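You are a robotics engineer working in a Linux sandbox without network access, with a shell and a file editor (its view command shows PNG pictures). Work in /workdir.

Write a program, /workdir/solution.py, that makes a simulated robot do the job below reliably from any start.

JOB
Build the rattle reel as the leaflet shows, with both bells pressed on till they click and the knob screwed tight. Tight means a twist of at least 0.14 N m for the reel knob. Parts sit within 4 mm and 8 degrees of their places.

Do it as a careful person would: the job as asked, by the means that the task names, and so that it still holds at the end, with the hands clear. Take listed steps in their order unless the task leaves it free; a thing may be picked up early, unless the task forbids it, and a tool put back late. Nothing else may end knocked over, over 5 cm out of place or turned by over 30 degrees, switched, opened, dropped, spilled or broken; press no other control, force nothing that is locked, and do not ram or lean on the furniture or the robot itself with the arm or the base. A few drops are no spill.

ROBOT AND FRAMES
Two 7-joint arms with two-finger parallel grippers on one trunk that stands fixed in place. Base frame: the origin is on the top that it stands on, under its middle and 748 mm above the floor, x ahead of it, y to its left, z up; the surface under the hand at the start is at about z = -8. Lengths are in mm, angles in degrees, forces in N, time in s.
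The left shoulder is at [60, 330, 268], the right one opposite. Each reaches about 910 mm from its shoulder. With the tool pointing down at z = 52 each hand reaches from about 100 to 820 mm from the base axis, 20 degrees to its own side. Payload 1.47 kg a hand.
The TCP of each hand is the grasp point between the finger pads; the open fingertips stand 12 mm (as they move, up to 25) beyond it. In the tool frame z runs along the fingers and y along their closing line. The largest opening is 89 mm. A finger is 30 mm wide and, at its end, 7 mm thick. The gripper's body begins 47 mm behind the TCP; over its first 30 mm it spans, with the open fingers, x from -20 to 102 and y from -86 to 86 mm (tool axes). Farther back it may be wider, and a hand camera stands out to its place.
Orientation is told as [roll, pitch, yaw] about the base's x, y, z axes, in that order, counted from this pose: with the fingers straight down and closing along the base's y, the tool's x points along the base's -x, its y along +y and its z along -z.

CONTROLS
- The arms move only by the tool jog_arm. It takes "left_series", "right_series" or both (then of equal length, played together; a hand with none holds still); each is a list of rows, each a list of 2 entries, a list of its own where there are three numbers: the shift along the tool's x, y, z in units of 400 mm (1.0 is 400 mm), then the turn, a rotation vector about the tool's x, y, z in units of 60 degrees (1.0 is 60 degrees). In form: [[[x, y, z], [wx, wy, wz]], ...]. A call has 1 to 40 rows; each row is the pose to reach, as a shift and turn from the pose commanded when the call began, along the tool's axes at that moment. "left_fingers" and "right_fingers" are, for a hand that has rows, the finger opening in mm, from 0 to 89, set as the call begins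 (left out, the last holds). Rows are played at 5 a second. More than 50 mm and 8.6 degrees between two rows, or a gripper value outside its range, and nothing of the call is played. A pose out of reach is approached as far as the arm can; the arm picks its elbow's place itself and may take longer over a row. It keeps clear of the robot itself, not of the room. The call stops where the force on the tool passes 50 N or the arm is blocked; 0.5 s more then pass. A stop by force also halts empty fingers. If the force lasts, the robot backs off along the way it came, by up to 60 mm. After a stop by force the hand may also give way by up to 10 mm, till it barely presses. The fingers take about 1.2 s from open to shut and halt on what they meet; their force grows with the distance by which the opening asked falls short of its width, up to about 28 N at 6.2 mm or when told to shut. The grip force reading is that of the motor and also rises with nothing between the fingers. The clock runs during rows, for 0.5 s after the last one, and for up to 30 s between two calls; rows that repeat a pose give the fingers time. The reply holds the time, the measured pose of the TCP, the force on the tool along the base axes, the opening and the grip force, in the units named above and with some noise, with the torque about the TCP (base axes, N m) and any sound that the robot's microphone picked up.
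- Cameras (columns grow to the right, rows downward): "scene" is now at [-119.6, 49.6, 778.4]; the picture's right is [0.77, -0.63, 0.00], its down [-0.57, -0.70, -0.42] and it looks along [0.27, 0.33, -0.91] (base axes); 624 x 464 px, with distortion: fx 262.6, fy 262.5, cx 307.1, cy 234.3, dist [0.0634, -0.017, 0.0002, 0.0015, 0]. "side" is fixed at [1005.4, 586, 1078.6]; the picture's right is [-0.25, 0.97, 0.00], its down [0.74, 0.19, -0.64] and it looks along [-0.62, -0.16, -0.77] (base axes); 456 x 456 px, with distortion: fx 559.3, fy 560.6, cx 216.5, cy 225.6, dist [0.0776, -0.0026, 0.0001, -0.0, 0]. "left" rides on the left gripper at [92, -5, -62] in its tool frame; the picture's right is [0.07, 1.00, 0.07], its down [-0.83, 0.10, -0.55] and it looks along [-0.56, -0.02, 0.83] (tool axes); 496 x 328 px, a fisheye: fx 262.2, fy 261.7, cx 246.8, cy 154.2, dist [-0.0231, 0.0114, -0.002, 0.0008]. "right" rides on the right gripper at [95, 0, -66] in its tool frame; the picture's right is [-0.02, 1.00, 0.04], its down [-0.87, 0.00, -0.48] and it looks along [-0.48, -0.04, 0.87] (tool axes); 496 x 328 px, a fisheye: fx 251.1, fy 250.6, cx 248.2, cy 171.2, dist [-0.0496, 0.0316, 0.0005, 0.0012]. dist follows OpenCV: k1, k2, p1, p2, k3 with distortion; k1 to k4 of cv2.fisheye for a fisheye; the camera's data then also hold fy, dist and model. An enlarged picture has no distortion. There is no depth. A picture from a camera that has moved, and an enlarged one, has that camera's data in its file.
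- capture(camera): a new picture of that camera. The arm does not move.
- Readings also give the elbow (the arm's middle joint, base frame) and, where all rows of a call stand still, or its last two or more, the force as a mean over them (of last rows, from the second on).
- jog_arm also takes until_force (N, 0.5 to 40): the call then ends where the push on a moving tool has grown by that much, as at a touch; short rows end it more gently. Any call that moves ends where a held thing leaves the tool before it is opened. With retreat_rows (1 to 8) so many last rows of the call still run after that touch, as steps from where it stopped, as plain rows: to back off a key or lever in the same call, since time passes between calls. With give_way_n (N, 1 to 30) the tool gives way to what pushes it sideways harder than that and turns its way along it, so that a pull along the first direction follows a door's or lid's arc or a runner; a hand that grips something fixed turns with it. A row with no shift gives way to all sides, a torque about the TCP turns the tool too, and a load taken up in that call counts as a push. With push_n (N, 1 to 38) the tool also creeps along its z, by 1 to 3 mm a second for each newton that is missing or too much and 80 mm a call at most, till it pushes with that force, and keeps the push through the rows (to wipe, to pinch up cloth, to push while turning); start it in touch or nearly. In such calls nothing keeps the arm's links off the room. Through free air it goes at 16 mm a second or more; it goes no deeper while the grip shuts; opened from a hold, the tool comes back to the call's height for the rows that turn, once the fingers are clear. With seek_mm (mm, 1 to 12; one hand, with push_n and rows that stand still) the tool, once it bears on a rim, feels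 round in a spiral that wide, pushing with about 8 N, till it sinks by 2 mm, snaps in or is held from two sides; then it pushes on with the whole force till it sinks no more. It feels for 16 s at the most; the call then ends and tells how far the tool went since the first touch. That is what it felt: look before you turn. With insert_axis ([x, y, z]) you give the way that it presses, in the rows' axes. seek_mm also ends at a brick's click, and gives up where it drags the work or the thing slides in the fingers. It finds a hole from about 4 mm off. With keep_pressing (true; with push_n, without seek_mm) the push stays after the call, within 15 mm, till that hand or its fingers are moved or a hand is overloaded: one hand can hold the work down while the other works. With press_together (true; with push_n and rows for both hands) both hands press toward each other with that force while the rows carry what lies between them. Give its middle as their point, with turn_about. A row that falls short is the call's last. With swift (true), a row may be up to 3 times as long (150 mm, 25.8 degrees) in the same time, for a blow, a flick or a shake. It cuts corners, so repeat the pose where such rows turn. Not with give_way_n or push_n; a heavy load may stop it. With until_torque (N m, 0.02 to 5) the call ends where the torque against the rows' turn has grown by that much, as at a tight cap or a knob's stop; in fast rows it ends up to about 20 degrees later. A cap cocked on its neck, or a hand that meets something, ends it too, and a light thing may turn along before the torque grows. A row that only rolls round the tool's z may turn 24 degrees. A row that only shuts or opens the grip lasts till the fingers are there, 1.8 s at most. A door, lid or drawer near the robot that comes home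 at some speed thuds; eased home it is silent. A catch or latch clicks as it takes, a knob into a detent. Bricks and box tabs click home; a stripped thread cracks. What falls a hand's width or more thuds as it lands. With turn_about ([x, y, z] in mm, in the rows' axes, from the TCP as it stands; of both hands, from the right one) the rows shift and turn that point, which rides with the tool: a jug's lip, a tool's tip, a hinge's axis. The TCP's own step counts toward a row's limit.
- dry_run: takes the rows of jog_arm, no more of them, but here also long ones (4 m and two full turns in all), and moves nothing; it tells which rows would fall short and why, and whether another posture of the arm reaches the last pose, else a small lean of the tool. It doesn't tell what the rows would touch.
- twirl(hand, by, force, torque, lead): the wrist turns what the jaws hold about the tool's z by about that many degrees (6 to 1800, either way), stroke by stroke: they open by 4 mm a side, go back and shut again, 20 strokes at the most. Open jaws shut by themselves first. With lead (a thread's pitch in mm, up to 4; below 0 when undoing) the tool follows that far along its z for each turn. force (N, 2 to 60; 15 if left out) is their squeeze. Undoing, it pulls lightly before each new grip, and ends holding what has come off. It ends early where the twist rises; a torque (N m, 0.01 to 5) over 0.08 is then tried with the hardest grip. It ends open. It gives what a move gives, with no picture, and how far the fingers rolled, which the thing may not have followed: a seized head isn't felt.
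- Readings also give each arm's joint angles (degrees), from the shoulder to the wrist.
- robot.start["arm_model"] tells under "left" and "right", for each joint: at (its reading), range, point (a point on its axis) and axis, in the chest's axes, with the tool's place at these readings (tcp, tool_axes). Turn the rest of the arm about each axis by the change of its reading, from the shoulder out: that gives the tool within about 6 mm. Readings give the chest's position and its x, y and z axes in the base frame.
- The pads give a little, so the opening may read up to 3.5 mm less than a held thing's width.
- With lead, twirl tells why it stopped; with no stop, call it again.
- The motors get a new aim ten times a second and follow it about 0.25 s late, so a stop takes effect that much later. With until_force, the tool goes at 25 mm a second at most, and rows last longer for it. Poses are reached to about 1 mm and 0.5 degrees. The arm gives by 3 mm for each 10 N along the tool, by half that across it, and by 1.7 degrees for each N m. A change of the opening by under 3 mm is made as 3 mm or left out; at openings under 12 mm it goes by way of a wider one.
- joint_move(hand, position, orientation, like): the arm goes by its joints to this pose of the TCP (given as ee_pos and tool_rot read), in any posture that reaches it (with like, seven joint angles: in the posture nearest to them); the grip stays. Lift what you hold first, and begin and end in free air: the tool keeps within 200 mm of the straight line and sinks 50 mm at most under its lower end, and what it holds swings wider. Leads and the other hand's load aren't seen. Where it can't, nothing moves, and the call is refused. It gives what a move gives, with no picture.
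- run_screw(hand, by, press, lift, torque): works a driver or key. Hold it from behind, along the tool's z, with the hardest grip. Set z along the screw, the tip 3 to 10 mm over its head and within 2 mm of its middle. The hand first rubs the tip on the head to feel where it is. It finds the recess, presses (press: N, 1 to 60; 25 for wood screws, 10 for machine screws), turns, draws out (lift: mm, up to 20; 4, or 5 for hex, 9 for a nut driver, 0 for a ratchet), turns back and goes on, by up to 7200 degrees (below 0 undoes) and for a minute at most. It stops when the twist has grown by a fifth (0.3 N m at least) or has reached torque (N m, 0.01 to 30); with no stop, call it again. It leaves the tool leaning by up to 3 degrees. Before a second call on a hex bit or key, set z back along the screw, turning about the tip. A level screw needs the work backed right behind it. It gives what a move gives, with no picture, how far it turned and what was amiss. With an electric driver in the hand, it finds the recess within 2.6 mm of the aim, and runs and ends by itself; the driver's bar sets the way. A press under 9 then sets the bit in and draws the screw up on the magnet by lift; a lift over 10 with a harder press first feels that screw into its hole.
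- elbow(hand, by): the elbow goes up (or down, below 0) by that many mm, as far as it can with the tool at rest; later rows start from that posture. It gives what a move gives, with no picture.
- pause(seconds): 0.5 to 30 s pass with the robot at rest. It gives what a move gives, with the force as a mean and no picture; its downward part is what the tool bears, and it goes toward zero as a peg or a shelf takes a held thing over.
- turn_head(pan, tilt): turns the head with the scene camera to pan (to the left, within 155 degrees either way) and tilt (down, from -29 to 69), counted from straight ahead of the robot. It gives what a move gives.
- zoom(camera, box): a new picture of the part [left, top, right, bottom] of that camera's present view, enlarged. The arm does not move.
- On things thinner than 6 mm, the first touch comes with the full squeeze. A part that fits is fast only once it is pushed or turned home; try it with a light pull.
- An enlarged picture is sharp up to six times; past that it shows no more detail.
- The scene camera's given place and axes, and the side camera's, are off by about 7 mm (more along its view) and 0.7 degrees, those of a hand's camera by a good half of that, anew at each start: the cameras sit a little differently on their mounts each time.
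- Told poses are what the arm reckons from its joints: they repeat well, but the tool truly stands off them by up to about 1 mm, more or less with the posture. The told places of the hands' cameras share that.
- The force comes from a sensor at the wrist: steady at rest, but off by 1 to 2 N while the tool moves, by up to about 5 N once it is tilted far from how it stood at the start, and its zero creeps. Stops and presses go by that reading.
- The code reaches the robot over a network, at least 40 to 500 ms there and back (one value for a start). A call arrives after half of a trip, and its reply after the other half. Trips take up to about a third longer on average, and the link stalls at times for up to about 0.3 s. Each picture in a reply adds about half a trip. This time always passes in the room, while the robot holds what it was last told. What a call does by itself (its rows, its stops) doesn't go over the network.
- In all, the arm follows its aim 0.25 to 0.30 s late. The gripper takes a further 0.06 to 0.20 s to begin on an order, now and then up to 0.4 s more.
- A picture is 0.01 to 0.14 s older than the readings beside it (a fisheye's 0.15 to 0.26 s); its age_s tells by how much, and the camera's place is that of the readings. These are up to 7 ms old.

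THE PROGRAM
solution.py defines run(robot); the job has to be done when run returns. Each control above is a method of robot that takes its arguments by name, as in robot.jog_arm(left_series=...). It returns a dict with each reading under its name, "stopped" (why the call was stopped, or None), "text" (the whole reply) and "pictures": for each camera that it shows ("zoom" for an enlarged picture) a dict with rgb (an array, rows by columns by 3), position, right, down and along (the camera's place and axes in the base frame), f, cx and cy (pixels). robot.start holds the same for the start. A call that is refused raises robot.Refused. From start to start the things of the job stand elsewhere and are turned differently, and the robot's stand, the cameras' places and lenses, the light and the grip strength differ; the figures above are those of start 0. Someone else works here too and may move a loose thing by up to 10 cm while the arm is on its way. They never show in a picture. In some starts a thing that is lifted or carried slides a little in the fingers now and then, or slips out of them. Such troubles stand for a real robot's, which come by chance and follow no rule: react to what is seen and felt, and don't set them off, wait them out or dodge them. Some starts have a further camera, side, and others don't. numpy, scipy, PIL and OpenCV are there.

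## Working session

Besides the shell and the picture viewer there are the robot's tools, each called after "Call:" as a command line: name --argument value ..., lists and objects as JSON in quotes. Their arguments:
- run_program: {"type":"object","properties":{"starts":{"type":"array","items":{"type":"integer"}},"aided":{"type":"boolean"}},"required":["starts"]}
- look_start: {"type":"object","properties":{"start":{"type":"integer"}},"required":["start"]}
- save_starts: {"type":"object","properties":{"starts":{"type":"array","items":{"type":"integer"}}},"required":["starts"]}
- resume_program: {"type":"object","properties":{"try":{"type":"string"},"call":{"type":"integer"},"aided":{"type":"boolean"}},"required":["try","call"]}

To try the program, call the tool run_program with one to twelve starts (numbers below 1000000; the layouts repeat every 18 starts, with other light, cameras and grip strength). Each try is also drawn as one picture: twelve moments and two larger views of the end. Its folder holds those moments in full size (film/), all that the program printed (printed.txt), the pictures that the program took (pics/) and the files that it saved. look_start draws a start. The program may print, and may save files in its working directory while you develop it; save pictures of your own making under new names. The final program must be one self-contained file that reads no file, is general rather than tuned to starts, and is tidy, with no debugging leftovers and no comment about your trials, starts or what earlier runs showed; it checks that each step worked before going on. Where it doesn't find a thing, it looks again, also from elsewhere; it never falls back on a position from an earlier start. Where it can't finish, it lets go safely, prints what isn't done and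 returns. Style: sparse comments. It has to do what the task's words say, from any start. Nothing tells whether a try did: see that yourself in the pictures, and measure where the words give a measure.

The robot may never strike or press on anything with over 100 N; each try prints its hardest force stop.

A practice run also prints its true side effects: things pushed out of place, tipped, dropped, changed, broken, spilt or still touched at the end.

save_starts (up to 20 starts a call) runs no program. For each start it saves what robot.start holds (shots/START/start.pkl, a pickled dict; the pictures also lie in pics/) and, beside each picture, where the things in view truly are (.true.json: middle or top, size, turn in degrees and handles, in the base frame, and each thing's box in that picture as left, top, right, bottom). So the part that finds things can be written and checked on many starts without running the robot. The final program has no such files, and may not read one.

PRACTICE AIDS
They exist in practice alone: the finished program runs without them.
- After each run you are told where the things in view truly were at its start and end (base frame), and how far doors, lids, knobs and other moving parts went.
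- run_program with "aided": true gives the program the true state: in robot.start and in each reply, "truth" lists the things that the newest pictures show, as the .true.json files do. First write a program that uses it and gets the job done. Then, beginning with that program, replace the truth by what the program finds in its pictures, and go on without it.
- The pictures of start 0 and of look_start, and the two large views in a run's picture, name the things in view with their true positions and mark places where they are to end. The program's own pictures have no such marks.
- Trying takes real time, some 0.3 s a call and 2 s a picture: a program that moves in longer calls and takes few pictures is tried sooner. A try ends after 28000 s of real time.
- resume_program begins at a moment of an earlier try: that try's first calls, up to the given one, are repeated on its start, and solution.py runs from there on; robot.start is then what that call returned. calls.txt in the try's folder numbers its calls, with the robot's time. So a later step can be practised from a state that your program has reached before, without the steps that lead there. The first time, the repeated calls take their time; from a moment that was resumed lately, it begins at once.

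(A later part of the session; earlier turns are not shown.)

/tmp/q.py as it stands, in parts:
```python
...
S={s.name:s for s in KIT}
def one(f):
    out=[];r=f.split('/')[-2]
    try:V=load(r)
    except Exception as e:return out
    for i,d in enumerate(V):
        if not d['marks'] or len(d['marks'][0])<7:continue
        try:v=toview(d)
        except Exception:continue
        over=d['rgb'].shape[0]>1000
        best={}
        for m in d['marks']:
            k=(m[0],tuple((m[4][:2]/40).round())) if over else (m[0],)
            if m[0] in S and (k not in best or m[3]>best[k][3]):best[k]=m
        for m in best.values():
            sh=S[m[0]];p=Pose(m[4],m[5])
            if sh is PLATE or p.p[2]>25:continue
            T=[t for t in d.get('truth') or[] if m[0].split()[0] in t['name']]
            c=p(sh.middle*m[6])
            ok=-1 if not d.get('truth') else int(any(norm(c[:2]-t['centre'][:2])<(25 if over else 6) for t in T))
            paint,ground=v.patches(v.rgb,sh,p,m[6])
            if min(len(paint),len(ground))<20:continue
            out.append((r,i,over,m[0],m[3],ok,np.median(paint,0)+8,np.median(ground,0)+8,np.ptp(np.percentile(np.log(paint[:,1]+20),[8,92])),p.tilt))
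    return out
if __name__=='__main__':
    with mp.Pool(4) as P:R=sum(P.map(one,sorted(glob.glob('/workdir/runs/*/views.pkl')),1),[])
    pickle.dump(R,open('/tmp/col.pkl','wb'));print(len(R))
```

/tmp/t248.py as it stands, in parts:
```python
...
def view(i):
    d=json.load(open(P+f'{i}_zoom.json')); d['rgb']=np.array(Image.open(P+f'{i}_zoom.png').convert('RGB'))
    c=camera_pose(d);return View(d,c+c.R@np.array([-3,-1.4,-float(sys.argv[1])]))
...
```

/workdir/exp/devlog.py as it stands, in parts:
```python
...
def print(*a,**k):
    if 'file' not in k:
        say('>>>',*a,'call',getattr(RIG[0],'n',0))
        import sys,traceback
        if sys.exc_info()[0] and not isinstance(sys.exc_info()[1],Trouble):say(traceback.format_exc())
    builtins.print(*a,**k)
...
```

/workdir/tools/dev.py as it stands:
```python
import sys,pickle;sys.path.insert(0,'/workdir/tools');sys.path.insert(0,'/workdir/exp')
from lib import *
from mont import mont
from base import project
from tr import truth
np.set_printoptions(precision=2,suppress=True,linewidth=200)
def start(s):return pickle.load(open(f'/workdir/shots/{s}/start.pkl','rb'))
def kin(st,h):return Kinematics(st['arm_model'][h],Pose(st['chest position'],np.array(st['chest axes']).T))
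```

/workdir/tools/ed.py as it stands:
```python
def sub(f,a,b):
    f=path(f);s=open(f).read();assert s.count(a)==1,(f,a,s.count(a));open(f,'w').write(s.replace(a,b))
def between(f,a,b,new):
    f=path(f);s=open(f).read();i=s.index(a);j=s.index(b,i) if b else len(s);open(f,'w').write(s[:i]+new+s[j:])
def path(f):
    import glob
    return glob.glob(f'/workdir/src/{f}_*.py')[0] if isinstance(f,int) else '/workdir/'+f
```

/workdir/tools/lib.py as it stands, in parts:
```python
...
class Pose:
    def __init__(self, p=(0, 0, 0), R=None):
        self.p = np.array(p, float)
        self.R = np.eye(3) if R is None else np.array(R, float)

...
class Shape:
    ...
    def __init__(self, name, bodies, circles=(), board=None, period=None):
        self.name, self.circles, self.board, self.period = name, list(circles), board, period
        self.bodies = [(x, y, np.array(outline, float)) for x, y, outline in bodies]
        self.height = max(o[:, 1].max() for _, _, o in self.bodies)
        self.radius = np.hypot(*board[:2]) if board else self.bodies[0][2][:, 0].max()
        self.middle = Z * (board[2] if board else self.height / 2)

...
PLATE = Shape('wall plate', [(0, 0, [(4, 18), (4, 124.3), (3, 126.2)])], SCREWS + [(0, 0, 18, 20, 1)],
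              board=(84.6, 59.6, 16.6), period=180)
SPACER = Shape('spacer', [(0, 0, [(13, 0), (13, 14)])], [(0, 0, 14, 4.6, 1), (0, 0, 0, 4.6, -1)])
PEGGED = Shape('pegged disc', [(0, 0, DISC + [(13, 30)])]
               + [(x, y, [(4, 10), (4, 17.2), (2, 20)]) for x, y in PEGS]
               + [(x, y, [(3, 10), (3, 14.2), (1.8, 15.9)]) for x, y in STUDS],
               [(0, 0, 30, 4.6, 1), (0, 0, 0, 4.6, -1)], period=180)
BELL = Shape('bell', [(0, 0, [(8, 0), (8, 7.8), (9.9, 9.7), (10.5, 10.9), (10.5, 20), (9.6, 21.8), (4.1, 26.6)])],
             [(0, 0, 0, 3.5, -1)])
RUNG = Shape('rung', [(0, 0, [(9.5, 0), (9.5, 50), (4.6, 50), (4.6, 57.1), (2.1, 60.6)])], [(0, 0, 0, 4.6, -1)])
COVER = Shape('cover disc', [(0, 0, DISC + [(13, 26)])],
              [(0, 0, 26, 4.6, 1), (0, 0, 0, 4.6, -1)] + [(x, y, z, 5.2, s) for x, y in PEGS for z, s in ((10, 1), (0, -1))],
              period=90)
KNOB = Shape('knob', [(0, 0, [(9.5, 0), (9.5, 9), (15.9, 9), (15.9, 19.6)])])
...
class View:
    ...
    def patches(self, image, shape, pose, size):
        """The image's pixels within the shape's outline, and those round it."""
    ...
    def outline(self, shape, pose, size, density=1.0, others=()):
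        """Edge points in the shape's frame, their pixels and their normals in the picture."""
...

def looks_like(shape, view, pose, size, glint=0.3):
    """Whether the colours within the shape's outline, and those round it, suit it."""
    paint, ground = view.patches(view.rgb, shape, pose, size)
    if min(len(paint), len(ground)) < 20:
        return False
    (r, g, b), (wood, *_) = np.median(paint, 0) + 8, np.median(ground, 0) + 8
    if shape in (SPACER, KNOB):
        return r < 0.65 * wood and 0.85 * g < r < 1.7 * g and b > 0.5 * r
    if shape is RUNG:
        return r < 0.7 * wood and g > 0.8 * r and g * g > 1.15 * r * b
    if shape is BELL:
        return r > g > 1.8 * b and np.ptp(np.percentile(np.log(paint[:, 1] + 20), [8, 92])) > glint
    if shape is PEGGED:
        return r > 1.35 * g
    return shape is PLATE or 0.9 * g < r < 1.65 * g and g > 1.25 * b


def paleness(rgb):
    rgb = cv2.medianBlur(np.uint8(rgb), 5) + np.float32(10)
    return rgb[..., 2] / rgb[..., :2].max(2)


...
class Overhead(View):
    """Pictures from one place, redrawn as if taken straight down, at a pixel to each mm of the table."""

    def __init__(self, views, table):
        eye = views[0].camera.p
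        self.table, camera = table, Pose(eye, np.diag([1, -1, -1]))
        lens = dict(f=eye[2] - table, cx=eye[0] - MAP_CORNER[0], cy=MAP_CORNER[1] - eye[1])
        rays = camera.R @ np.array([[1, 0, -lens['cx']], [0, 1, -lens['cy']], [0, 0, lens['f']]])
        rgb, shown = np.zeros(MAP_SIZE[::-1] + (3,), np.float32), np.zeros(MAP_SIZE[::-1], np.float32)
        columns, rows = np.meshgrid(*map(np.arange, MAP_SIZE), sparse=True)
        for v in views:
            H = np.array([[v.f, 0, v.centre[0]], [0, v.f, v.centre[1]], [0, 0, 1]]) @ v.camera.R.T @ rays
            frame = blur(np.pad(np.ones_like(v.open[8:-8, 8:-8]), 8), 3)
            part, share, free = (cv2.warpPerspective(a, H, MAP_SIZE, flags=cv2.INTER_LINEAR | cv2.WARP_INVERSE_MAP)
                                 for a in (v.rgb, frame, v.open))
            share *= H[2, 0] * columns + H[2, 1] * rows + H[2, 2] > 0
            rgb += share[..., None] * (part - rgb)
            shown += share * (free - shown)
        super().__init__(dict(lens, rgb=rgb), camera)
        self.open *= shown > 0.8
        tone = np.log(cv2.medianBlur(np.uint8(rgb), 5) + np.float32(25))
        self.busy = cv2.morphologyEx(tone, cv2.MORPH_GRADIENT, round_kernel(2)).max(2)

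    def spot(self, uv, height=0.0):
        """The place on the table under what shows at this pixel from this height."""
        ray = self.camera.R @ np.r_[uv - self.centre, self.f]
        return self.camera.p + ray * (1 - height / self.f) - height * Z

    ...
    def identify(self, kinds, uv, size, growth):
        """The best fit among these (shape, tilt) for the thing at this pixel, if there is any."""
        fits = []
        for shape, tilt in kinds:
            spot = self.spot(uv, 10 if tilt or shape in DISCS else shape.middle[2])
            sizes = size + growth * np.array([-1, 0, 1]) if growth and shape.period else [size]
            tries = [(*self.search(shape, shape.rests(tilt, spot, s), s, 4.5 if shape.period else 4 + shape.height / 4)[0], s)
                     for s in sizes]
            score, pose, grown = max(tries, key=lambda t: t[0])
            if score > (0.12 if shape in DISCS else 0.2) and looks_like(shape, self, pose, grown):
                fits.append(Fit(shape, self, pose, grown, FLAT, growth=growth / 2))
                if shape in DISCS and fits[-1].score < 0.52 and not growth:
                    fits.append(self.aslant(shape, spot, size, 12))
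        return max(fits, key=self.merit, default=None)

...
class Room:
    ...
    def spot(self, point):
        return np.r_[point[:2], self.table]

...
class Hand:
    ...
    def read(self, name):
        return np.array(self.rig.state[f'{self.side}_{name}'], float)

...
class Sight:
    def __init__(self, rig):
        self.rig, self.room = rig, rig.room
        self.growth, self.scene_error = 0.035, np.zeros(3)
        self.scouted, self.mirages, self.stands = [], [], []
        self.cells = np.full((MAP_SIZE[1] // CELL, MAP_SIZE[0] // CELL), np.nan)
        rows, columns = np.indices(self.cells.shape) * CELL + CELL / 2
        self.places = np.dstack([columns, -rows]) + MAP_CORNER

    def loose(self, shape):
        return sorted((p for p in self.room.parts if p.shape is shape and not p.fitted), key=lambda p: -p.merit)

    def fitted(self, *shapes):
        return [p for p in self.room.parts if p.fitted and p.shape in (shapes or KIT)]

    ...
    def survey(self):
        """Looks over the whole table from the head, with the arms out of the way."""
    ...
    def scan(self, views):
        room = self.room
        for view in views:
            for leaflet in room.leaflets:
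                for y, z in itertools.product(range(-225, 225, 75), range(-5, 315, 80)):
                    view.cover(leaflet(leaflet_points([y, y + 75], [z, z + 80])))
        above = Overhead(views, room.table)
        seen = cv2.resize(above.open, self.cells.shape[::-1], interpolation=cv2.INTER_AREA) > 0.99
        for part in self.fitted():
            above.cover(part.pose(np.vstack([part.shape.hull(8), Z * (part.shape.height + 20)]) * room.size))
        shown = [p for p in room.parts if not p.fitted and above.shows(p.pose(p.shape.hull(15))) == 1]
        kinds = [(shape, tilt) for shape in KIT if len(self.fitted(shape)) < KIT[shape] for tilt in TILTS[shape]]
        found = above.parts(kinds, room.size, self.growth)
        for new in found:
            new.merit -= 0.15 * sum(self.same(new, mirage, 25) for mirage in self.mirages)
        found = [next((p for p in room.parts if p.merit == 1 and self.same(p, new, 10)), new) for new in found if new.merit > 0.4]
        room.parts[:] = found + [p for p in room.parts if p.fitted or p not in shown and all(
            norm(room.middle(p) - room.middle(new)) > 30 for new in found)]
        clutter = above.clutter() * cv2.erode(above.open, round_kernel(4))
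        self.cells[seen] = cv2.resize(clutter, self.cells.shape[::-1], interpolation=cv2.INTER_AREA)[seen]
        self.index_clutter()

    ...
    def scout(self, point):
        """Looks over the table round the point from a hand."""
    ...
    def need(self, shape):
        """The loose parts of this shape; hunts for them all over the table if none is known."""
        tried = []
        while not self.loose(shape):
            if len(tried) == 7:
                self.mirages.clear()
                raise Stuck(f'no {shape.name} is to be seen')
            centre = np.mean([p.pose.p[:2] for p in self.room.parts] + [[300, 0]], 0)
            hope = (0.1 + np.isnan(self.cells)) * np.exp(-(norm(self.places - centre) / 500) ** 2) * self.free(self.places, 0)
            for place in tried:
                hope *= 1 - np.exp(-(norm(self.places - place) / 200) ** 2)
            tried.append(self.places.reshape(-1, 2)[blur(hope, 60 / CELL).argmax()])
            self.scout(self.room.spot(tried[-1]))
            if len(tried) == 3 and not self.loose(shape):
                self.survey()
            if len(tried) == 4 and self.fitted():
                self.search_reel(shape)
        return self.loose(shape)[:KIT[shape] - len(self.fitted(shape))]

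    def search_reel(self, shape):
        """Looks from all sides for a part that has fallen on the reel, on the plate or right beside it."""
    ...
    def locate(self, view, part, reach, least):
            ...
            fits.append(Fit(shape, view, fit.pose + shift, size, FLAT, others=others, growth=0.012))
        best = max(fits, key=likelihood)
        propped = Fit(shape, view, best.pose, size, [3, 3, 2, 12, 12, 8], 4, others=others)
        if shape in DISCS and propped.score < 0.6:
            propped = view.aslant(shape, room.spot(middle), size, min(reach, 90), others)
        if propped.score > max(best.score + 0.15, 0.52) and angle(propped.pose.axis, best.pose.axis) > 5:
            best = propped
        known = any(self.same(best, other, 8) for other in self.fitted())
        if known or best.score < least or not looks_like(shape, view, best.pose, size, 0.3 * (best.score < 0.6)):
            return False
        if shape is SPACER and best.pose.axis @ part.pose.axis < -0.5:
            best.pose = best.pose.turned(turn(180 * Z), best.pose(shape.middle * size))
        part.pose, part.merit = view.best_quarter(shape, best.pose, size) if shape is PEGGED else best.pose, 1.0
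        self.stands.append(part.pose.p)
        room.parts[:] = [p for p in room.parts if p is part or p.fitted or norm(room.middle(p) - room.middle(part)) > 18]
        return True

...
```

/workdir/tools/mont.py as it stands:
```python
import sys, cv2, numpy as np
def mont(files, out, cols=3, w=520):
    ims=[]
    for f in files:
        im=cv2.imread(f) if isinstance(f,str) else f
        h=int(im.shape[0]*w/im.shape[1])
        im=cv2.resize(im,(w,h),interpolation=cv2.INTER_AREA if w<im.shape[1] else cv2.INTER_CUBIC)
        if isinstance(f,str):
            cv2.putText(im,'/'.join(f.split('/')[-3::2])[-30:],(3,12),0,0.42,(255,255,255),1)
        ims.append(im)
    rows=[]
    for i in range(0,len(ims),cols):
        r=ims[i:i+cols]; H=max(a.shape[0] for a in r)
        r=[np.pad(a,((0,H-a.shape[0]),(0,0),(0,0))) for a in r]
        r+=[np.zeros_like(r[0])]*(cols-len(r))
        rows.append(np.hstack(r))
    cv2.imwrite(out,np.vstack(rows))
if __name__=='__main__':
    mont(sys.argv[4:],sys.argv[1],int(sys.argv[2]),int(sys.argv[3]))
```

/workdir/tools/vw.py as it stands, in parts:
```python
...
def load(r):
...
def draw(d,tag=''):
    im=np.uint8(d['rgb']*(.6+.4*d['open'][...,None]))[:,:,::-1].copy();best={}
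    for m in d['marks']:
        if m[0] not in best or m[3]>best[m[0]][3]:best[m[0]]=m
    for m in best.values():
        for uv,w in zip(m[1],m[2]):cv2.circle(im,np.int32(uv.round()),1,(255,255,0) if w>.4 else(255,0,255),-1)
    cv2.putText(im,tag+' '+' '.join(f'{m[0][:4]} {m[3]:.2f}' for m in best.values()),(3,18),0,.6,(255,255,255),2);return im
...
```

```bash
kill -- -$(cat /tmp/bash_jobs.1000/af1f4467ad18/pid); cd /workdir && python - <<'E'
s=open('/tmp/q.py').read()
s=s.replace("""    try:V=load(r)
    except Exception as e:return out
    for i,d in enumerate(V):
        if not d['marks'] or len(d['marks'][0])<7:continue
""","""    for i,d in enumerate(stream(f)):
        if not d['marks'] or len(d['marks'][0])<7 or not any(m[0] in S and m[0]!='wall plate' and m[4][2]<25 for m in d['marks']):continue
        if d['rgb'].ndim<3:d['rgb']=cv2.imdecode(d['rgb'],1);d['open']=cv2.imdecode(d['open'],0)>0
""").replace("def one(f):","""def stream(f):
    f=open(f,'rb')
    while 1:
        try:d=pickle.load(f)
        except Exception:break
        if not isinstance(d,list):yield d
def one(f):""").replace("with mp.Pool(4) as P:R=sum(P.map(one,sorted(glob.glob('/workdir/runs/*/views.pkl')),1),[])","R=sum(map(one,[f for f in sorted(glob.glob('/workdir/runs/*/views.pkl')) if f>'/workdir/runs/011']),[])")
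open('/tmp/q.py','w').write(s)
E
time timeout 560 python /tmp/q.py
```

```text
13881
real	1m5.503s
user	1m0.630s
sys	0m4.633s
```

```bash
cd /workdir && cat > /tmp/r.py <<'E'
import pickle,numpy as np
np.set_printoptions(precision=2,suppress=True,linewidth=200)
R=pickle.load(open('/tmp/col.pkl','rb'))
for over in (0,1):
  for n in ('spacer','knob','rung','bell','pegged disc','cover disc'):
    L=[x for x in R if x[2]==over and x[3]==n and x[5]==1 and x[4]>.5]
    P=np.array([x[6] for x in L]);G=np.array([x[7] for x in L]);r,g,b=P.T
    F={'r/w':r/G[:,0],'r/g':r/g,'g/b':g/b}
    if n in('spacer','knob'):F['b/r']=b/r;del F['g/b']
    if n=='rung':F['gg/rb']=g*g/r/b;del F['g/b']
    if n=='bell':F['rel']=g/b/(G[:,1]/G[:,2]);F['r/b']=r/b;F['relrb']=r/b/(G[:,0]/G[:,2]);F['gl']=np.array([x[8] for x in L])
    print('OVER' if over else 'close',n,len(L),*[f'{k}{np.percentile(v,[0,1,5,50,95,99,100])}' for k,v in F.items()],sep='\n     ' if n=='bell' else ' ')
print('false close-ups')
for x in sorted([x for x in R if not x[2] and x[5]==0 and x[4]>.42],key=lambda x:(x[3],-x[4])):print(x[0],x[1],x[3],'%.2f'%x[4],x[6],x[7],'%.2f'%x[8],round(x[9]))
E
python /tmp/r.py | cut -c1-220 | head -110
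```

```text
close spacer 284 r/w[0.19 0.24 0.27 0.43 0.57 0.63 0.74] r/g[1.   1.01 1.05 1.14 1.27 1.38 1.44] b/r[0.36 0.48 0.62 0.75 0.86 0.89 0.92]
close knob 142 r/w[0.18 0.19 0.22 0.35 0.52 0.61 0.71] r/g[0.9  0.97 0.98 1.12 1.24 1.3  1.5 ] b/r[0.36 0.59 0.65 0.78 0.94 1.   1.12]
close rung 547 r/w[0.18 0.2  0.24 0.33 0.49 0.55 0.92] r/g[0.69 0.7  0.74 0.89 1.06 1.17 1.35] gg/rb[1.12 1.37 1.5  1.83 2.23 2.54 2.91]
close
     bell
     834
     r/w[0.29 0.34 0.43 0.77 1.04 1.18 1.31]
     r/g[1.15 1.28 1.34 1.59 1.98 2.21 2.55]
     g/b[ 1.53  1.91  2.1   3.46  7.46  9.67 11.  ]
     rel[0.49 0.64 0.88 1.99 4.9  6.17 8.15]
     r/b[ 2.47  2.94  3.34  5.69 12.45 15.24 16.78]
     relrb[0.5  0.7  1.01 2.16 5.37 7.35 8.75]
     gl[0.15 0.5  0.67 1.14 1.57 1.96 2.33]
close pegged disc 217 r/w[0.71 0.72 0.8  1.04 1.4  1.56 1.68] r/g[1.75 1.75 1.82 2.04 2.38 2.74 2.82] g/b[ 1.24  1.25  1.3   1.7   3.01  6.12 10.7 ]
close cover disc 156 r/w[0.66 0.71 0.79 1.1  1.42 1.44 1.55] r/g[1.15 1.15 1.18 1.31 1.49 1.55 1.58] g/b[ 1.88  2.09  2.22  3.11  5.8  10.26 18.1 ]Traceback (most recent call last):
  File "/tmp/r.py", line 7, in <module>
    P=np.array([x[6] for x in L]);G=np.array([x[7] for x in L]);r,g,b=P.T
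                                                                ^^^^^
ValueError: not enough values to unpack (expected 3, got 0)
```

```bash
cd /workdir && sed -i "s/    P=np.array/    if not L:continue\n    P=np.array/" /tmp/r.py; python /tmp/r.py | cut -c1-200 | tail -n +16 | head -100
```

```text
OVER knob 10 r/w[0.29 0.3  0.31 0.37 0.52 0.54 0.54] r/g[1.07 1.07 1.07 1.17 1.33 1.36 1.36] b/r[0.57 0.57 0.59 0.74 0.85 0.91 0.93]
OVER rung 67 r/w[0.3  0.31 0.35 0.42 0.45 0.61 0.89] r/g[0.74 0.74 0.75 0.81 0.98 1.22 1.67] gg/rb[1.14 1.23 1.31 1.91 2.04 2.09 2.1 ]
OVER
     bell
     2
     r/w[0.56 0.56 0.56 0.56 0.56 0.56 0.56]
     r/g[1.41 1.41 1.41 1.42 1.43 1.43 1.43]
     g/b[4.16 4.16 4.17 4.26 4.36 4.37 4.37]
     rel[2.58 2.58 2.58 2.65 2.72 2.72 2.72]
     r/b[5.88 5.88 5.9  6.07 6.24 6.26 6.26]
     relrb[2.34 2.34 2.35 2.4  2.45 2.45 2.45]
     gl[0.4  0.4  0.4  0.41 0.41 0.41 0.41]
OVER cover disc 21 r/w[1.11 1.12 1.16 1.2  1.36 1.36 1.36] r/g[1.26 1.26 1.28 1.42 1.47 1.48 1.48] g/b[1.82 1.89 2.19 3.02 3.76 3.84 3.86]
false close-ups
022_start108 97 bell 0.66 [177. 126.  85.] [161. 119.  59.] 0.69 95
022_start108 289 bell 0.65 [181. 127.  87.] [163. 120.  60.] 0.69 96
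020_start48 184 bell 0.65 [199. 143.  84.] [192. 115.  63.] 0.66 94
020_start50 73 bell 0.63 [77. 99. 67.] [213. 129. 103.] 0.67 75
020_start50 52 bell 0.62 [74. 95. 64.] [208. 126. 100.] 0.78 75
020_start50 424 bell 0.61 [71. 89. 57.] [197. 115.  90.] 0.96 75
017_start37 89 bell 0.61 [66. 77. 53.] [146.  86.  58.] 0.71 7
022_start108 60 bell 0.60 [89. 99. 73.] [161. 124.  58.] 0.69 3
020_start50 51 bell 0.59 [102. 107.  74.] [226. 133.  98.] 0.54 7
020_start50 334 bell 0.58 [73. 92. 59.] [201. 117.  91.] 0.91 75
020_start48 216 bell 0.58 [205. 148.  87.] [198. 118.  65.] 0.66 94
022_start108 56 bell 0.58 [ 96. 106.  79.] [173. 132.  61.] 0.69 4
020_start50 304 bell 0.58 [78. 97. 63.] [213. 125.  97.] 0.88 75
020_start50 274 bell 0.58 [72. 90. 58.] [200. 117.  92.] 0.89 72
020_start50 273 bell 0.57 [76. 74. 46.] [176.  89.  63.] 0.71 4
020_start50 514 bell 0.57 [69. 88. 56.] [192. 112.  87.] 0.87 75
020_start50 147 bell 0.57 [74.5 78.  50. ] [177.  94.  67.] 0.65 2
020_start48 224 bell 0.57 [80. 87. 61.] [162.  93.  59.] 0.71 4
017_start37 326 bell 0.57 [ 92. 102.  71.] [218. 121.  69.] 0.64 2
020_start50 206 bell 0.57 [67. 65. 40.] [158.  80.  56.] 0.69 5
017_start37 300 bell 0.56 [100. 111.  78.] [218. 131.  82.] 0.61 3
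022_start108 290 bell 0.56 [140.  94.  68.] [153. 109.  54.] 0.59 94
020_start48 188 bell 0.56 [55. 65. 42.] [148.  83.  40.] 0.89 4
017_start37 236 bell 0.56 [73. 85. 57.] [180. 102.  58.] 0.68 3
017_start37 176 bell 0.56 [71. 83. 56.] [178. 101.  56.] 0.69 3
020_start50 484 bell 0.56 [77. 97. 62.] [211. 124.  96.] 0.89 73
017_start37 205 bell 0.56 [ 91.  102.   71.5] [218. 121.  69.] 0.63 0
020_start50 244 bell 0.56 [ 88. 110.  72.] [238. 140. 108.] 0.88 71
020_start50 127 bell 0.56 [71. 72. 44.] [175.  90.  64.] 0.71 4
020_start50 364 bell 0.56 [75. 93. 60.] [205. 119.  93.] 0.76 75
020_start50 72 bell 0.56 [103. 106.  74.] [223. 132.  97.] 0.51 5
020_start50 177 bell 0.56 [68. 86. 55.] [188. 109.  85.] 0.85 75
020_start48 220 bell 0.56 [49. 58. 37.] [135.  75.  36.] 0.89 4
020_start50 581 bell 0.55 [79. 99. 64.] [217. 127.  99.] 0.90 75
020_start50 365 bell 0.55 [75. 95. 61.] [210. 127. 100.] 0.66 70
017_start37 454 bell 0.55 [87. 97. 67.] [205. 114.  64.] 0.64 2
017_start37 394 bell 0.55 [ 94. 105.  73.] [224. 125.  71.] 0.62 2
022_start108 187 bell 0.55 [168.  87.  62.] [149.  92.  66.] 0.35 94
020_start50 544 bell 0.55 [ 80. 100.  65.] [219. 128. 100.] 0.91 75
020_start50 303 bell 0.55 [63. 65. 40.] [159.  82.  59.] 0.79 75
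020_start50 207 bell 0.55 [75. 94. 61.] [204. 119.  93.] 0.85 75
017_start37 93 bell 0.55 [76. 89. 60.] [188. 106.  60.] 0.69 0
022_start108 156 bell 0.55 [173.  89.  63.] [154.  92.  67.] 0.38 93
017_start37 146 bell 0.54 [74. 86. 58.] [181. 102.  58.] 0.68 2
017_start37 295 bell 0.54 [ 91. 102.  71.] [216. 120.  68.] 0.63 2
020_start50 454 bell 0.54 [65. 68. 44.] [159.  85.  62.] 0.69 75
020_start50 483 bell 0.54 [64. 66. 41.] [163.  83.  59.] 0.68 75
020_start50 176 bell 0.54 [59. 60. 37.] [149.  77.  55.] 0.79 75
017_start37 364 bell 0.54 [ 92. 104.  73.] [222. 123.  70.] 0.63 0
020_start50 363 bell 0.54 [59.5 61.  38. ] [148.  74.  52.] 0.70 4
017_start37 305 bell 0.54 [ 93.5 106.   74. ] [224. 125.  71.] 0.63 1
020_start50 394 bell 0.54 [66. 70. 44.] [163.  88.  64.] 0.69 75
020_start50 543 bell 0.54 [57.5 60.  37. ] [145.  73.  51.] 0.71 2
017_start37 116 bell 0.54 [69. 80. 54.] [172.  98.  54.] 0.69 3
017_start37 423 bell 0.54 [118. 129.  93.] [258. 151.  96.] 0.78 2
020_start48 346 bell 0.54 [225. 168. 109.] [220. 141.  92.] 0.67 96
020_start50 148 bell 0.54 [74. 95. 61.] [209. 126.  99.] 0.67 70
020_start50 243 bell 0.53 [63.5 64.  39.5] [154.  78.  55.] 0.71 0
020_start50 111 bell 0.53 [61. 61. 38.] [151.  77.  54.] 0.69 0
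020_start50 333 bell 0.53 [62. 64. 40.] [156.  79.  56.] 0.72 75
017_start37 265 bell 0.53 [85. 96. 66.] [215. 120.  68.] 0.75 75
020_start50 580 bell 0.53 [59. 61. 38.] [152.  77.  54.] 0.71 75
020_start48 122 bell 0.53 [211. 159. 105.] [208. 138.  96.] 0.67 94
017_start37 393 bell 0.53 [112. 124.  89.] [247. 144.  92.] 0.74 2
020_start50 513 bell 0.53 [58. 59. 36.] [146.  75.  55.] 0.78 78
020_start50 423 bell 0.52 [61. 63. 38.] [155.  78.  55.] 0.73 75
017_start37 294 bell 0.52 [112. 122.  88.] [245. 143.  91.] 0.78 2
017_start37 363 bell 0.52 [114. 125.  90.] [249. 146.  93.] 0.75 2
020_start50 305 bell 0.52 [77. 97. 63.] [217. 132. 103.] 0.64 75
020_start50 208 bell 0.52 [ 81.5 104.   67. ] [228. 138. 109.] 0.64 75
017_start37 204 bell 0.52 [119. 130.  94.] [259. 152.  97.] 0.78 1
020_start48 256 bell 0.52 [196. 139.  86.] [201. 123.  66.] 0.68 94
017_start37 144 bell 0.52 [ 95. 108.  77.] [207. 127.  81.] 0.73 1
017_start37 114 bell 0.52 [101.5 116.   82. ] [220. 136.  86.] 0.69 1
017_start37 174 bell 0.52 [110. 125.  89.] [238. 146.  94.] 0.72 0
017_start37 453 bell 0.51 [112. 123.  89.] [245. 144.  92.] 0.79 2
017_start37 95 bell 0.51 [ 99. 113.  80.] [218. 131.  83.] 0.66 2
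017_start37 264 bell 0.51 [104. 114.  83.] [226. 134.  86.] 0.74 0
020_start48 318 bell 0.51 [197. 140.  86.] [206.  124.   68.5] 0.69 94
020_start50 455 bell 0.51 [77. 98. 63.] [215. 130. 102.] 0.67 75
020_start50 395 bell 0.51 [73. 93. 60.] [206. 124.  98.] 0.63 75
020_start50 425 bell 0.51 [76. 98. 63.] [212. 128. 101.] 0.63 75
017_start37 424 bell 0.50 [ 94. 106.  74.] [237. 133.  76.] 0.77 75
020_start48 192 bell 0.50 [78. 80. 56.] [182. 112.  70.] 0.82 94
017_start37 304 bell 0.50 [118. 129.  93.] [256. 151.  98.] 0.70 1
017_start37 266 bell 0.50 [100. 109.  78.] [237. 134.  86.] 0.78 3
```

```bash
cd /workdir && python /tmp/r.py | grep -A999 "false close" | grep -v " bell " | cut -c1-120 | head -50; cat > tools/vs.py <<'E'
"""dev: like vw.py, but streams"""
import sys;sys.path.insert(0,'/workdir/tools')
from vw import *
def stream(r):
    f=open(glob.glob(f'/workdir/runs/{r}/views.pkl')[-1],'rb')
    while 1:
        try:d=pickle.load(f)
        except Exception:break
        yield d
def dec(d):
    if d['rgb'].ndim<3:d['rgb']=cv2.imdecode(d['rgb'],1);d['open']=cv2.imdecode(d['open'],0)>0
    return d
if __name__=='__main__':
    ims=[]
    for a in sys.argv[3:]:
        r,ii=a.split(':');ii=eval('['+ii+']')
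        ims+=[draw(dec(d),f"{r.split('start')[-1]}:{i}") for i,d in enumerate(stream(r)) if i in ii]
    mont(ims,'/tmp/a.png',int(sys.argv[1]),int(sys.argv[2]))
E
python - <<'E'
import pickle,numpy as np
np.set_printoptions(precision=2,suppress=True,linewidth=200)
R=pickle.load(open('/tmp/col.pkl','rb'))
def ok(n,P,G):
    r,g,b=P;wood=G[0]
    if n in('spacer','knob'):return r < 0.65 * wood and 0.85 * g < r < 1.7 * g and b > 0.5 * r
    if n=='rung':return r < 0.7 * wood and g > 0.8 * r and g * g > 1.15 * r * b
    if n=='bell':return r>g>1.9*b
    if n=='pegged disc':return r>1.35*g
    return 0.9 * g < r < 1.65 * g and g > 1.25 * b
print('TRUE but rejected')
for x in R:
    if not x[2] and x[5]==1 and x[4]>.5 and not ok(x[3],x[6],x[7]):print(x[0],x[1],x[3],'%.2f'%x[4],x[6],x[7],'%.2f'%x[8],round(x[9]))
E
python tools/vs.py 4 380 022_start108:97,187,290,60 020_start48:184,346 020_start50:73 017_start37:89
```

```text
false close-ups
022_start113 153 knob 0.60 [213. 126.  59.] [184. 117.  47.] 0.39 79
022_start108 36 pegged disc 0.45 [173. 122.  89.] [175. 126.  88.] 0.50 3
022_start112 39 pegged disc 0.44 [166. 118.  70.] [167. 118.  67.] 0.67 7
022_start108 35 pegged disc 0.43 [144. 100.  70.] [159. 112.  77.] 0.43 9
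022_start43 84 rung 0.62 [110.  68.  24.] [144.  72.  40.] 0.99 88
051_start267 200 rung 0.61 [162.  78.  72.] [153.  85.  65.] 0.41 90
051_start267 199 rung 0.61 [182.  93.  87.] [152.  83.  73.] 0.24 90
053_start267 127 rung 0.61 [173.  92.  87.] [162.  90.  79.] 0.34 90
051_start267 24 rung 0.61 [153.  75.  65.] [152.  82.  68.] 0.50 93
051_start267 25 rung 0.61 [145.  70.  63.] [157.  83.  69.] 0.41 93
022_start43 82 rung 0.60 [123.  56.  25.] [111.  59.  31.] 0.53 90
053_start267 75 rung 0.60 [179.  94.  90.] [167.  94.  82.] 0.26 93
022_start43 83 rung 0.60 [207. 109.  69.] [164. 101.  66.] 0.19 94
053_start267 106 rung 0.59 [199. 105. 100.] [185. 103.  91.] 0.34 90
053_start267 50 rung 0.59 [200. 105. 100.] [186. 102.  91.] 0.32 90
051_start267 111 rung 0.58 [151.  66.  54.] [127.  64.  50.] 0.24 90
051_start267 169 rung 0.58 [191.  90.  80.] [154.  85.  75.] 0.22 90
053_start267 51 rung 0.57 [131.  63.  56.] [139.  74.  62.] 0.45 93
053_start267 76 rung 0.57 [127.  61.  55.] [134.  71.  60.] 0.44 93
053_start267 107 rung 0.57 [138.  67.  60.] [145.  78.  67.] 0.41 90
051_start267 139 rung 0.57 [187.  88.  80.] [153.  85.  73.] 0.22 90
053_start267 24 rung 0.57 [166. 111.  60.] [162. 113.  67.] 0.11 87
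053_start267 128 rung 0.56 [133.  63.  57.] [137.   72.5  61. ] 0.43 90
051_start267 231 rung 0.56 [142.  62.  52.] [122.  61.  48.] 0.27 93
051_start267 229 rung 0.56 [194.  91.  83.] [158.  89.  76.] 0.20 91
051_start267 60 rung 0.55 [130.  68.  62.] [137.  73.  63.] 0.46 92
051_start267 81 rung 0.53 [135.  64.  57.] [126.  70.  57.] 0.38 93
051_start267 170 rung 0.52 [118.  55.  46.] [100.  47.  40.] 1.05 1
051_start267 58 rung 0.50 [143.  67.  57.] [115.  57.  50.] 1.01 0
051_start267 201 rung 0.50 [139.5  68.   62. ] [130.  63.  56.] 0.56 0
051_start267 171 rung 0.49 [136.  70.  60.] [114.  55.  49.] 0.99 0
053_start267 74 rung 0.48 [164.5  84.   77. ] [150.  76.  72.] 0.87 0
053_start267 105 rung 0.48 [164.  84.  76.] [143.  72.  68.] 0.87 0
051_start267 23 rung 0.47 [189.  96.  87.] [173.  85.  79.] 0.84 0
051_start267 141 rung 0.47 [129.  65.  58.] [125.  60.  54.] 0.68 5
051_start267 109 rung 0.46 [165.  86.  81.] [150.  78.  74.] 1.01 0
051_start267 79 rung 0.44 [148.  97.  71.] [157.  96.  75.] 0.20 92
020_start48 23 spacer 0.43 [252.  229.5 207. ] [179. 126.  77.] 0.13 90
TRUE but rejected
016_start40 33 bell 0.62 [47. 34. 19.] [96.  77.  39.5] 1.12 86
016_start40 46 bell 0.70 [71. 35. 21.] [160. 125.  76.] 1.43 102
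017_start45 17 spacer 0.79 [74. 63. 51.] [105.  83.  48.] 0.76 0
017_start49 17 spacer 0.81 [68. 59. 51.] [92. 61. 26.] 0.74 0
021_start65 29 bell 0.68 [56. 28. 16.] [121.  84.  61.] 1.25 93
022_start112 21 spacer 0.77 [38. 29. 19.] [144.  89.  54.] 0.69 0
022_start113 22 spacer 0.84 [39. 28. 15.] [156. 102.  43.] 1.15 90
022_start113 27 spacer 0.85 [40. 29. 16.] [158. 104.  44.] 1.18 90
022_start113 33 spacer 0.74 [36. 25. 13.] [132.  88.  43.] 0.71 90
022_start113 157 knob 0.71 [33. 22. 12.] [125.  92.  48.] 1.12 2
024_start222 30 bell 0.71 [87. 49. 27.] [137.  99.  33.] 1.62 93
028_start119 86 rung 0.61 [57. 75. 56.] [62. 65. 60.] 1.24 0
033_start155 89 rung 0.74 [23. 19. 14.] [127.  80.  39.] 0.83 1
035_start167 32 bell 0.67 [42. 23. 15.] [136. 108.  68.] 1.16 93
035_start167 35 bell 0.66 [77. 39. 21.] [110.  85.  54.] 1.20 0
035_start167 45 bell 0.68 [67. 42. 25.] [139. 112.  73.] 1.21 93
054_start181 29 bell 0.64 [27. 17. 10.] [70. 49. 23.] 0.76 94
054_start183 92 knob 0.58 [57. 63. 64.] [80. 59. 25.] 0.99 1
054_start191 81 rung 0.81 [27. 20. 10.] [125.  72.  42.] 0.49 0
```

View /tmp/a.png

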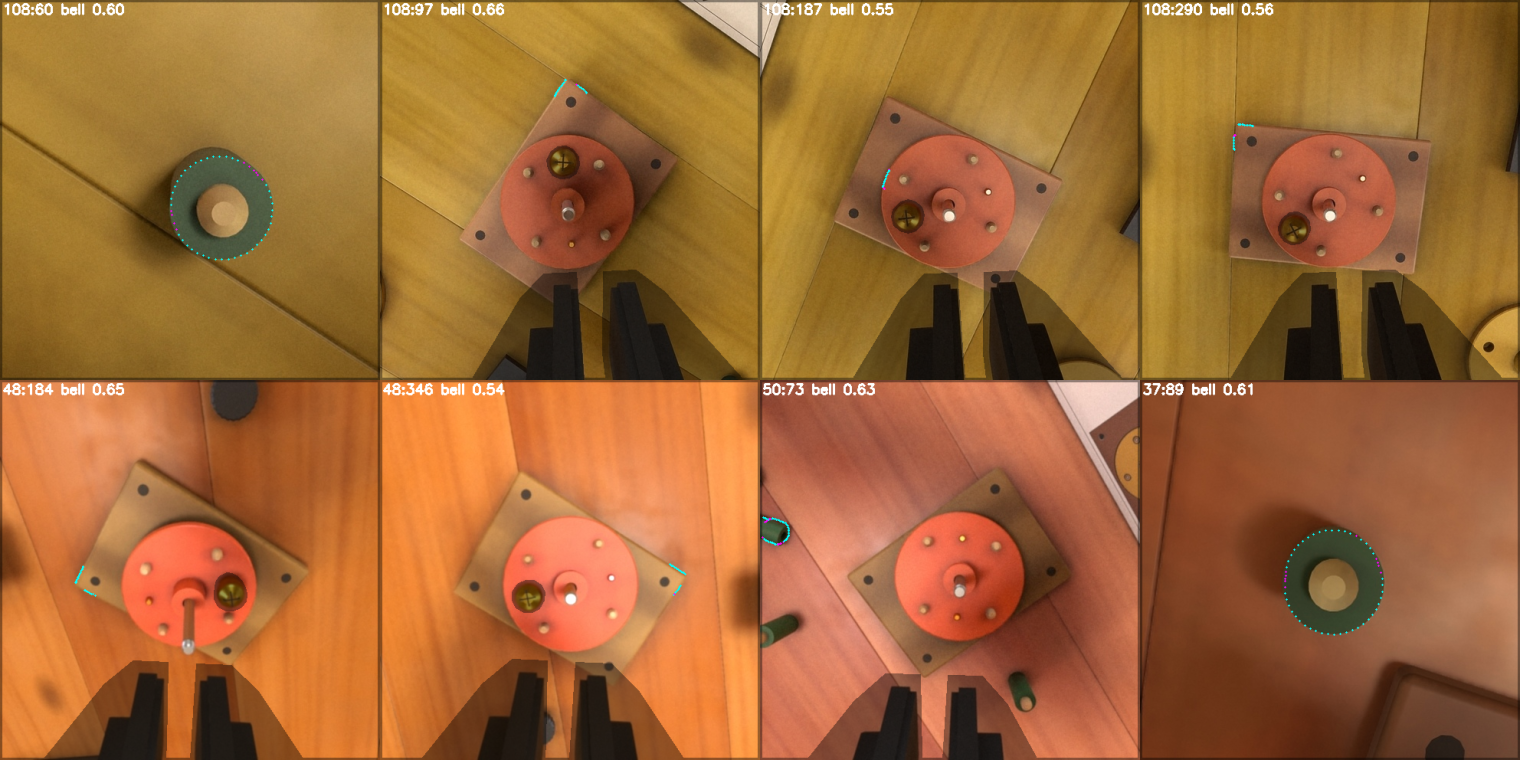

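```bash
cd /workdir && python - <<'E'
import sys;sys.path.insert(0,'tools')
from ed import *
between(40,"def looks_like(","def paleness(",'''def colour_misfit(shape, view, pose, size):
    """Under 1 where the colours within the shape's outline, and those round it, suit it."""
    paint, ground = view.patches(view.rgb, shape, pose, size)
    if min(len(paint), len(ground)) < 20:
        return np.inf
    (r, g, b), (wood, *_) = np.median(paint, 0) + 8, np.median(ground, 0) + 8
    glint = np.ptp(np.percentile(np.log(paint[:, 1] + 20), [8, 92]))
    black = [r / wood / 0.65, 0.85 * g / r, r / g / 1.7, 0.5 * r / b]
    green = [r / wood / 0.7, 0.8 * r / g, 1.15 * r * b / g / g]
    brass = [g / r, 1.8 * b / g, 2.3 * b / r, 1.3 - glint]
    red, yellow = [1.35 * g / r], [0.9 * g / r, r / g / 1.65, 1.25 * b / g]
    return max({PLATE: [0], SPACER: black, PEGGED: red, BELL: brass, RUNG: green, COVER: yellow, KNOB: black}[shape])


''')
sub(40,"    def __init__(self, views, table):\n","    def __init__(self, views, table, leeway):\n")
sub(40,"        self.table, camera = table, Pose(eye, np.diag([1, -1, -1]))","        self.table, self.leeway, camera = table, leeway, Pose(eye, np.diag([1, -1, -1]))")
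sub(40,"and looks_like(shape, self, pose, grown):","and colour_misfit(shape, self, pose, grown) < self.leeway:")
sub(70,"Overhead(views, room.table)","Overhead(views, room.table, self.leeway)")
sub(70,"        self.growth, self.scene_error = 0.035, np.zeros(3)","        self.growth, self.scene_error, self.leeway = 0.035, np.zeros(3), 1")
sub(70,"""        if known or best.score < least or not looks_like(shape, view, best.pose, size, 0.3 * (best.score < 0.6)):
""","""        plain = best.score > 0.6 and len(best.points) > 0.7 * len(view.outline(shape, best.pose, size)[0])
        if known or best.score < least or colour_misfit(shape, view, best.pose, size) > (1.4 if plain else 1):
""")
sub(70,"""            self.scout(self.room.spot(tried[-1]))
            if len(tried) == 3 and not self.loose(shape):
                self.survey()
            if len(tried) == 4 and self.fitted():
                self.search_reel(shape)
""","""            self.scout(self.room.spot(tried[-1]))
            if len(tried) == 3 and not self.loose(shape):
                self.leeway = 1.2
                self.survey()
            if len(tried) == 4 and self.fitted():
                self.search_reel(shape)
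        self.leeway = 1
""")
E
grep -n "self.table" src/40_finding.py; grep -n "looks_like\|Overhead(" src/* tools/*.py exp/*.py | grep -v lib.py | cut -c1-140
ls runs/056_start281/pics/*zoom.png | sed -n 6,85p | xargs python tools/mont.py /tmp/a.png 10 190
```

```text
75:        self.table, self.leeway, camera = table, leeway, Pose(eye, np.diag([1, -1, -1]))
src/40_finding.py:70:class Overhead(View):
src/70_sight.py:67:        above = Overhead(views, room.table, self.leeway)
```

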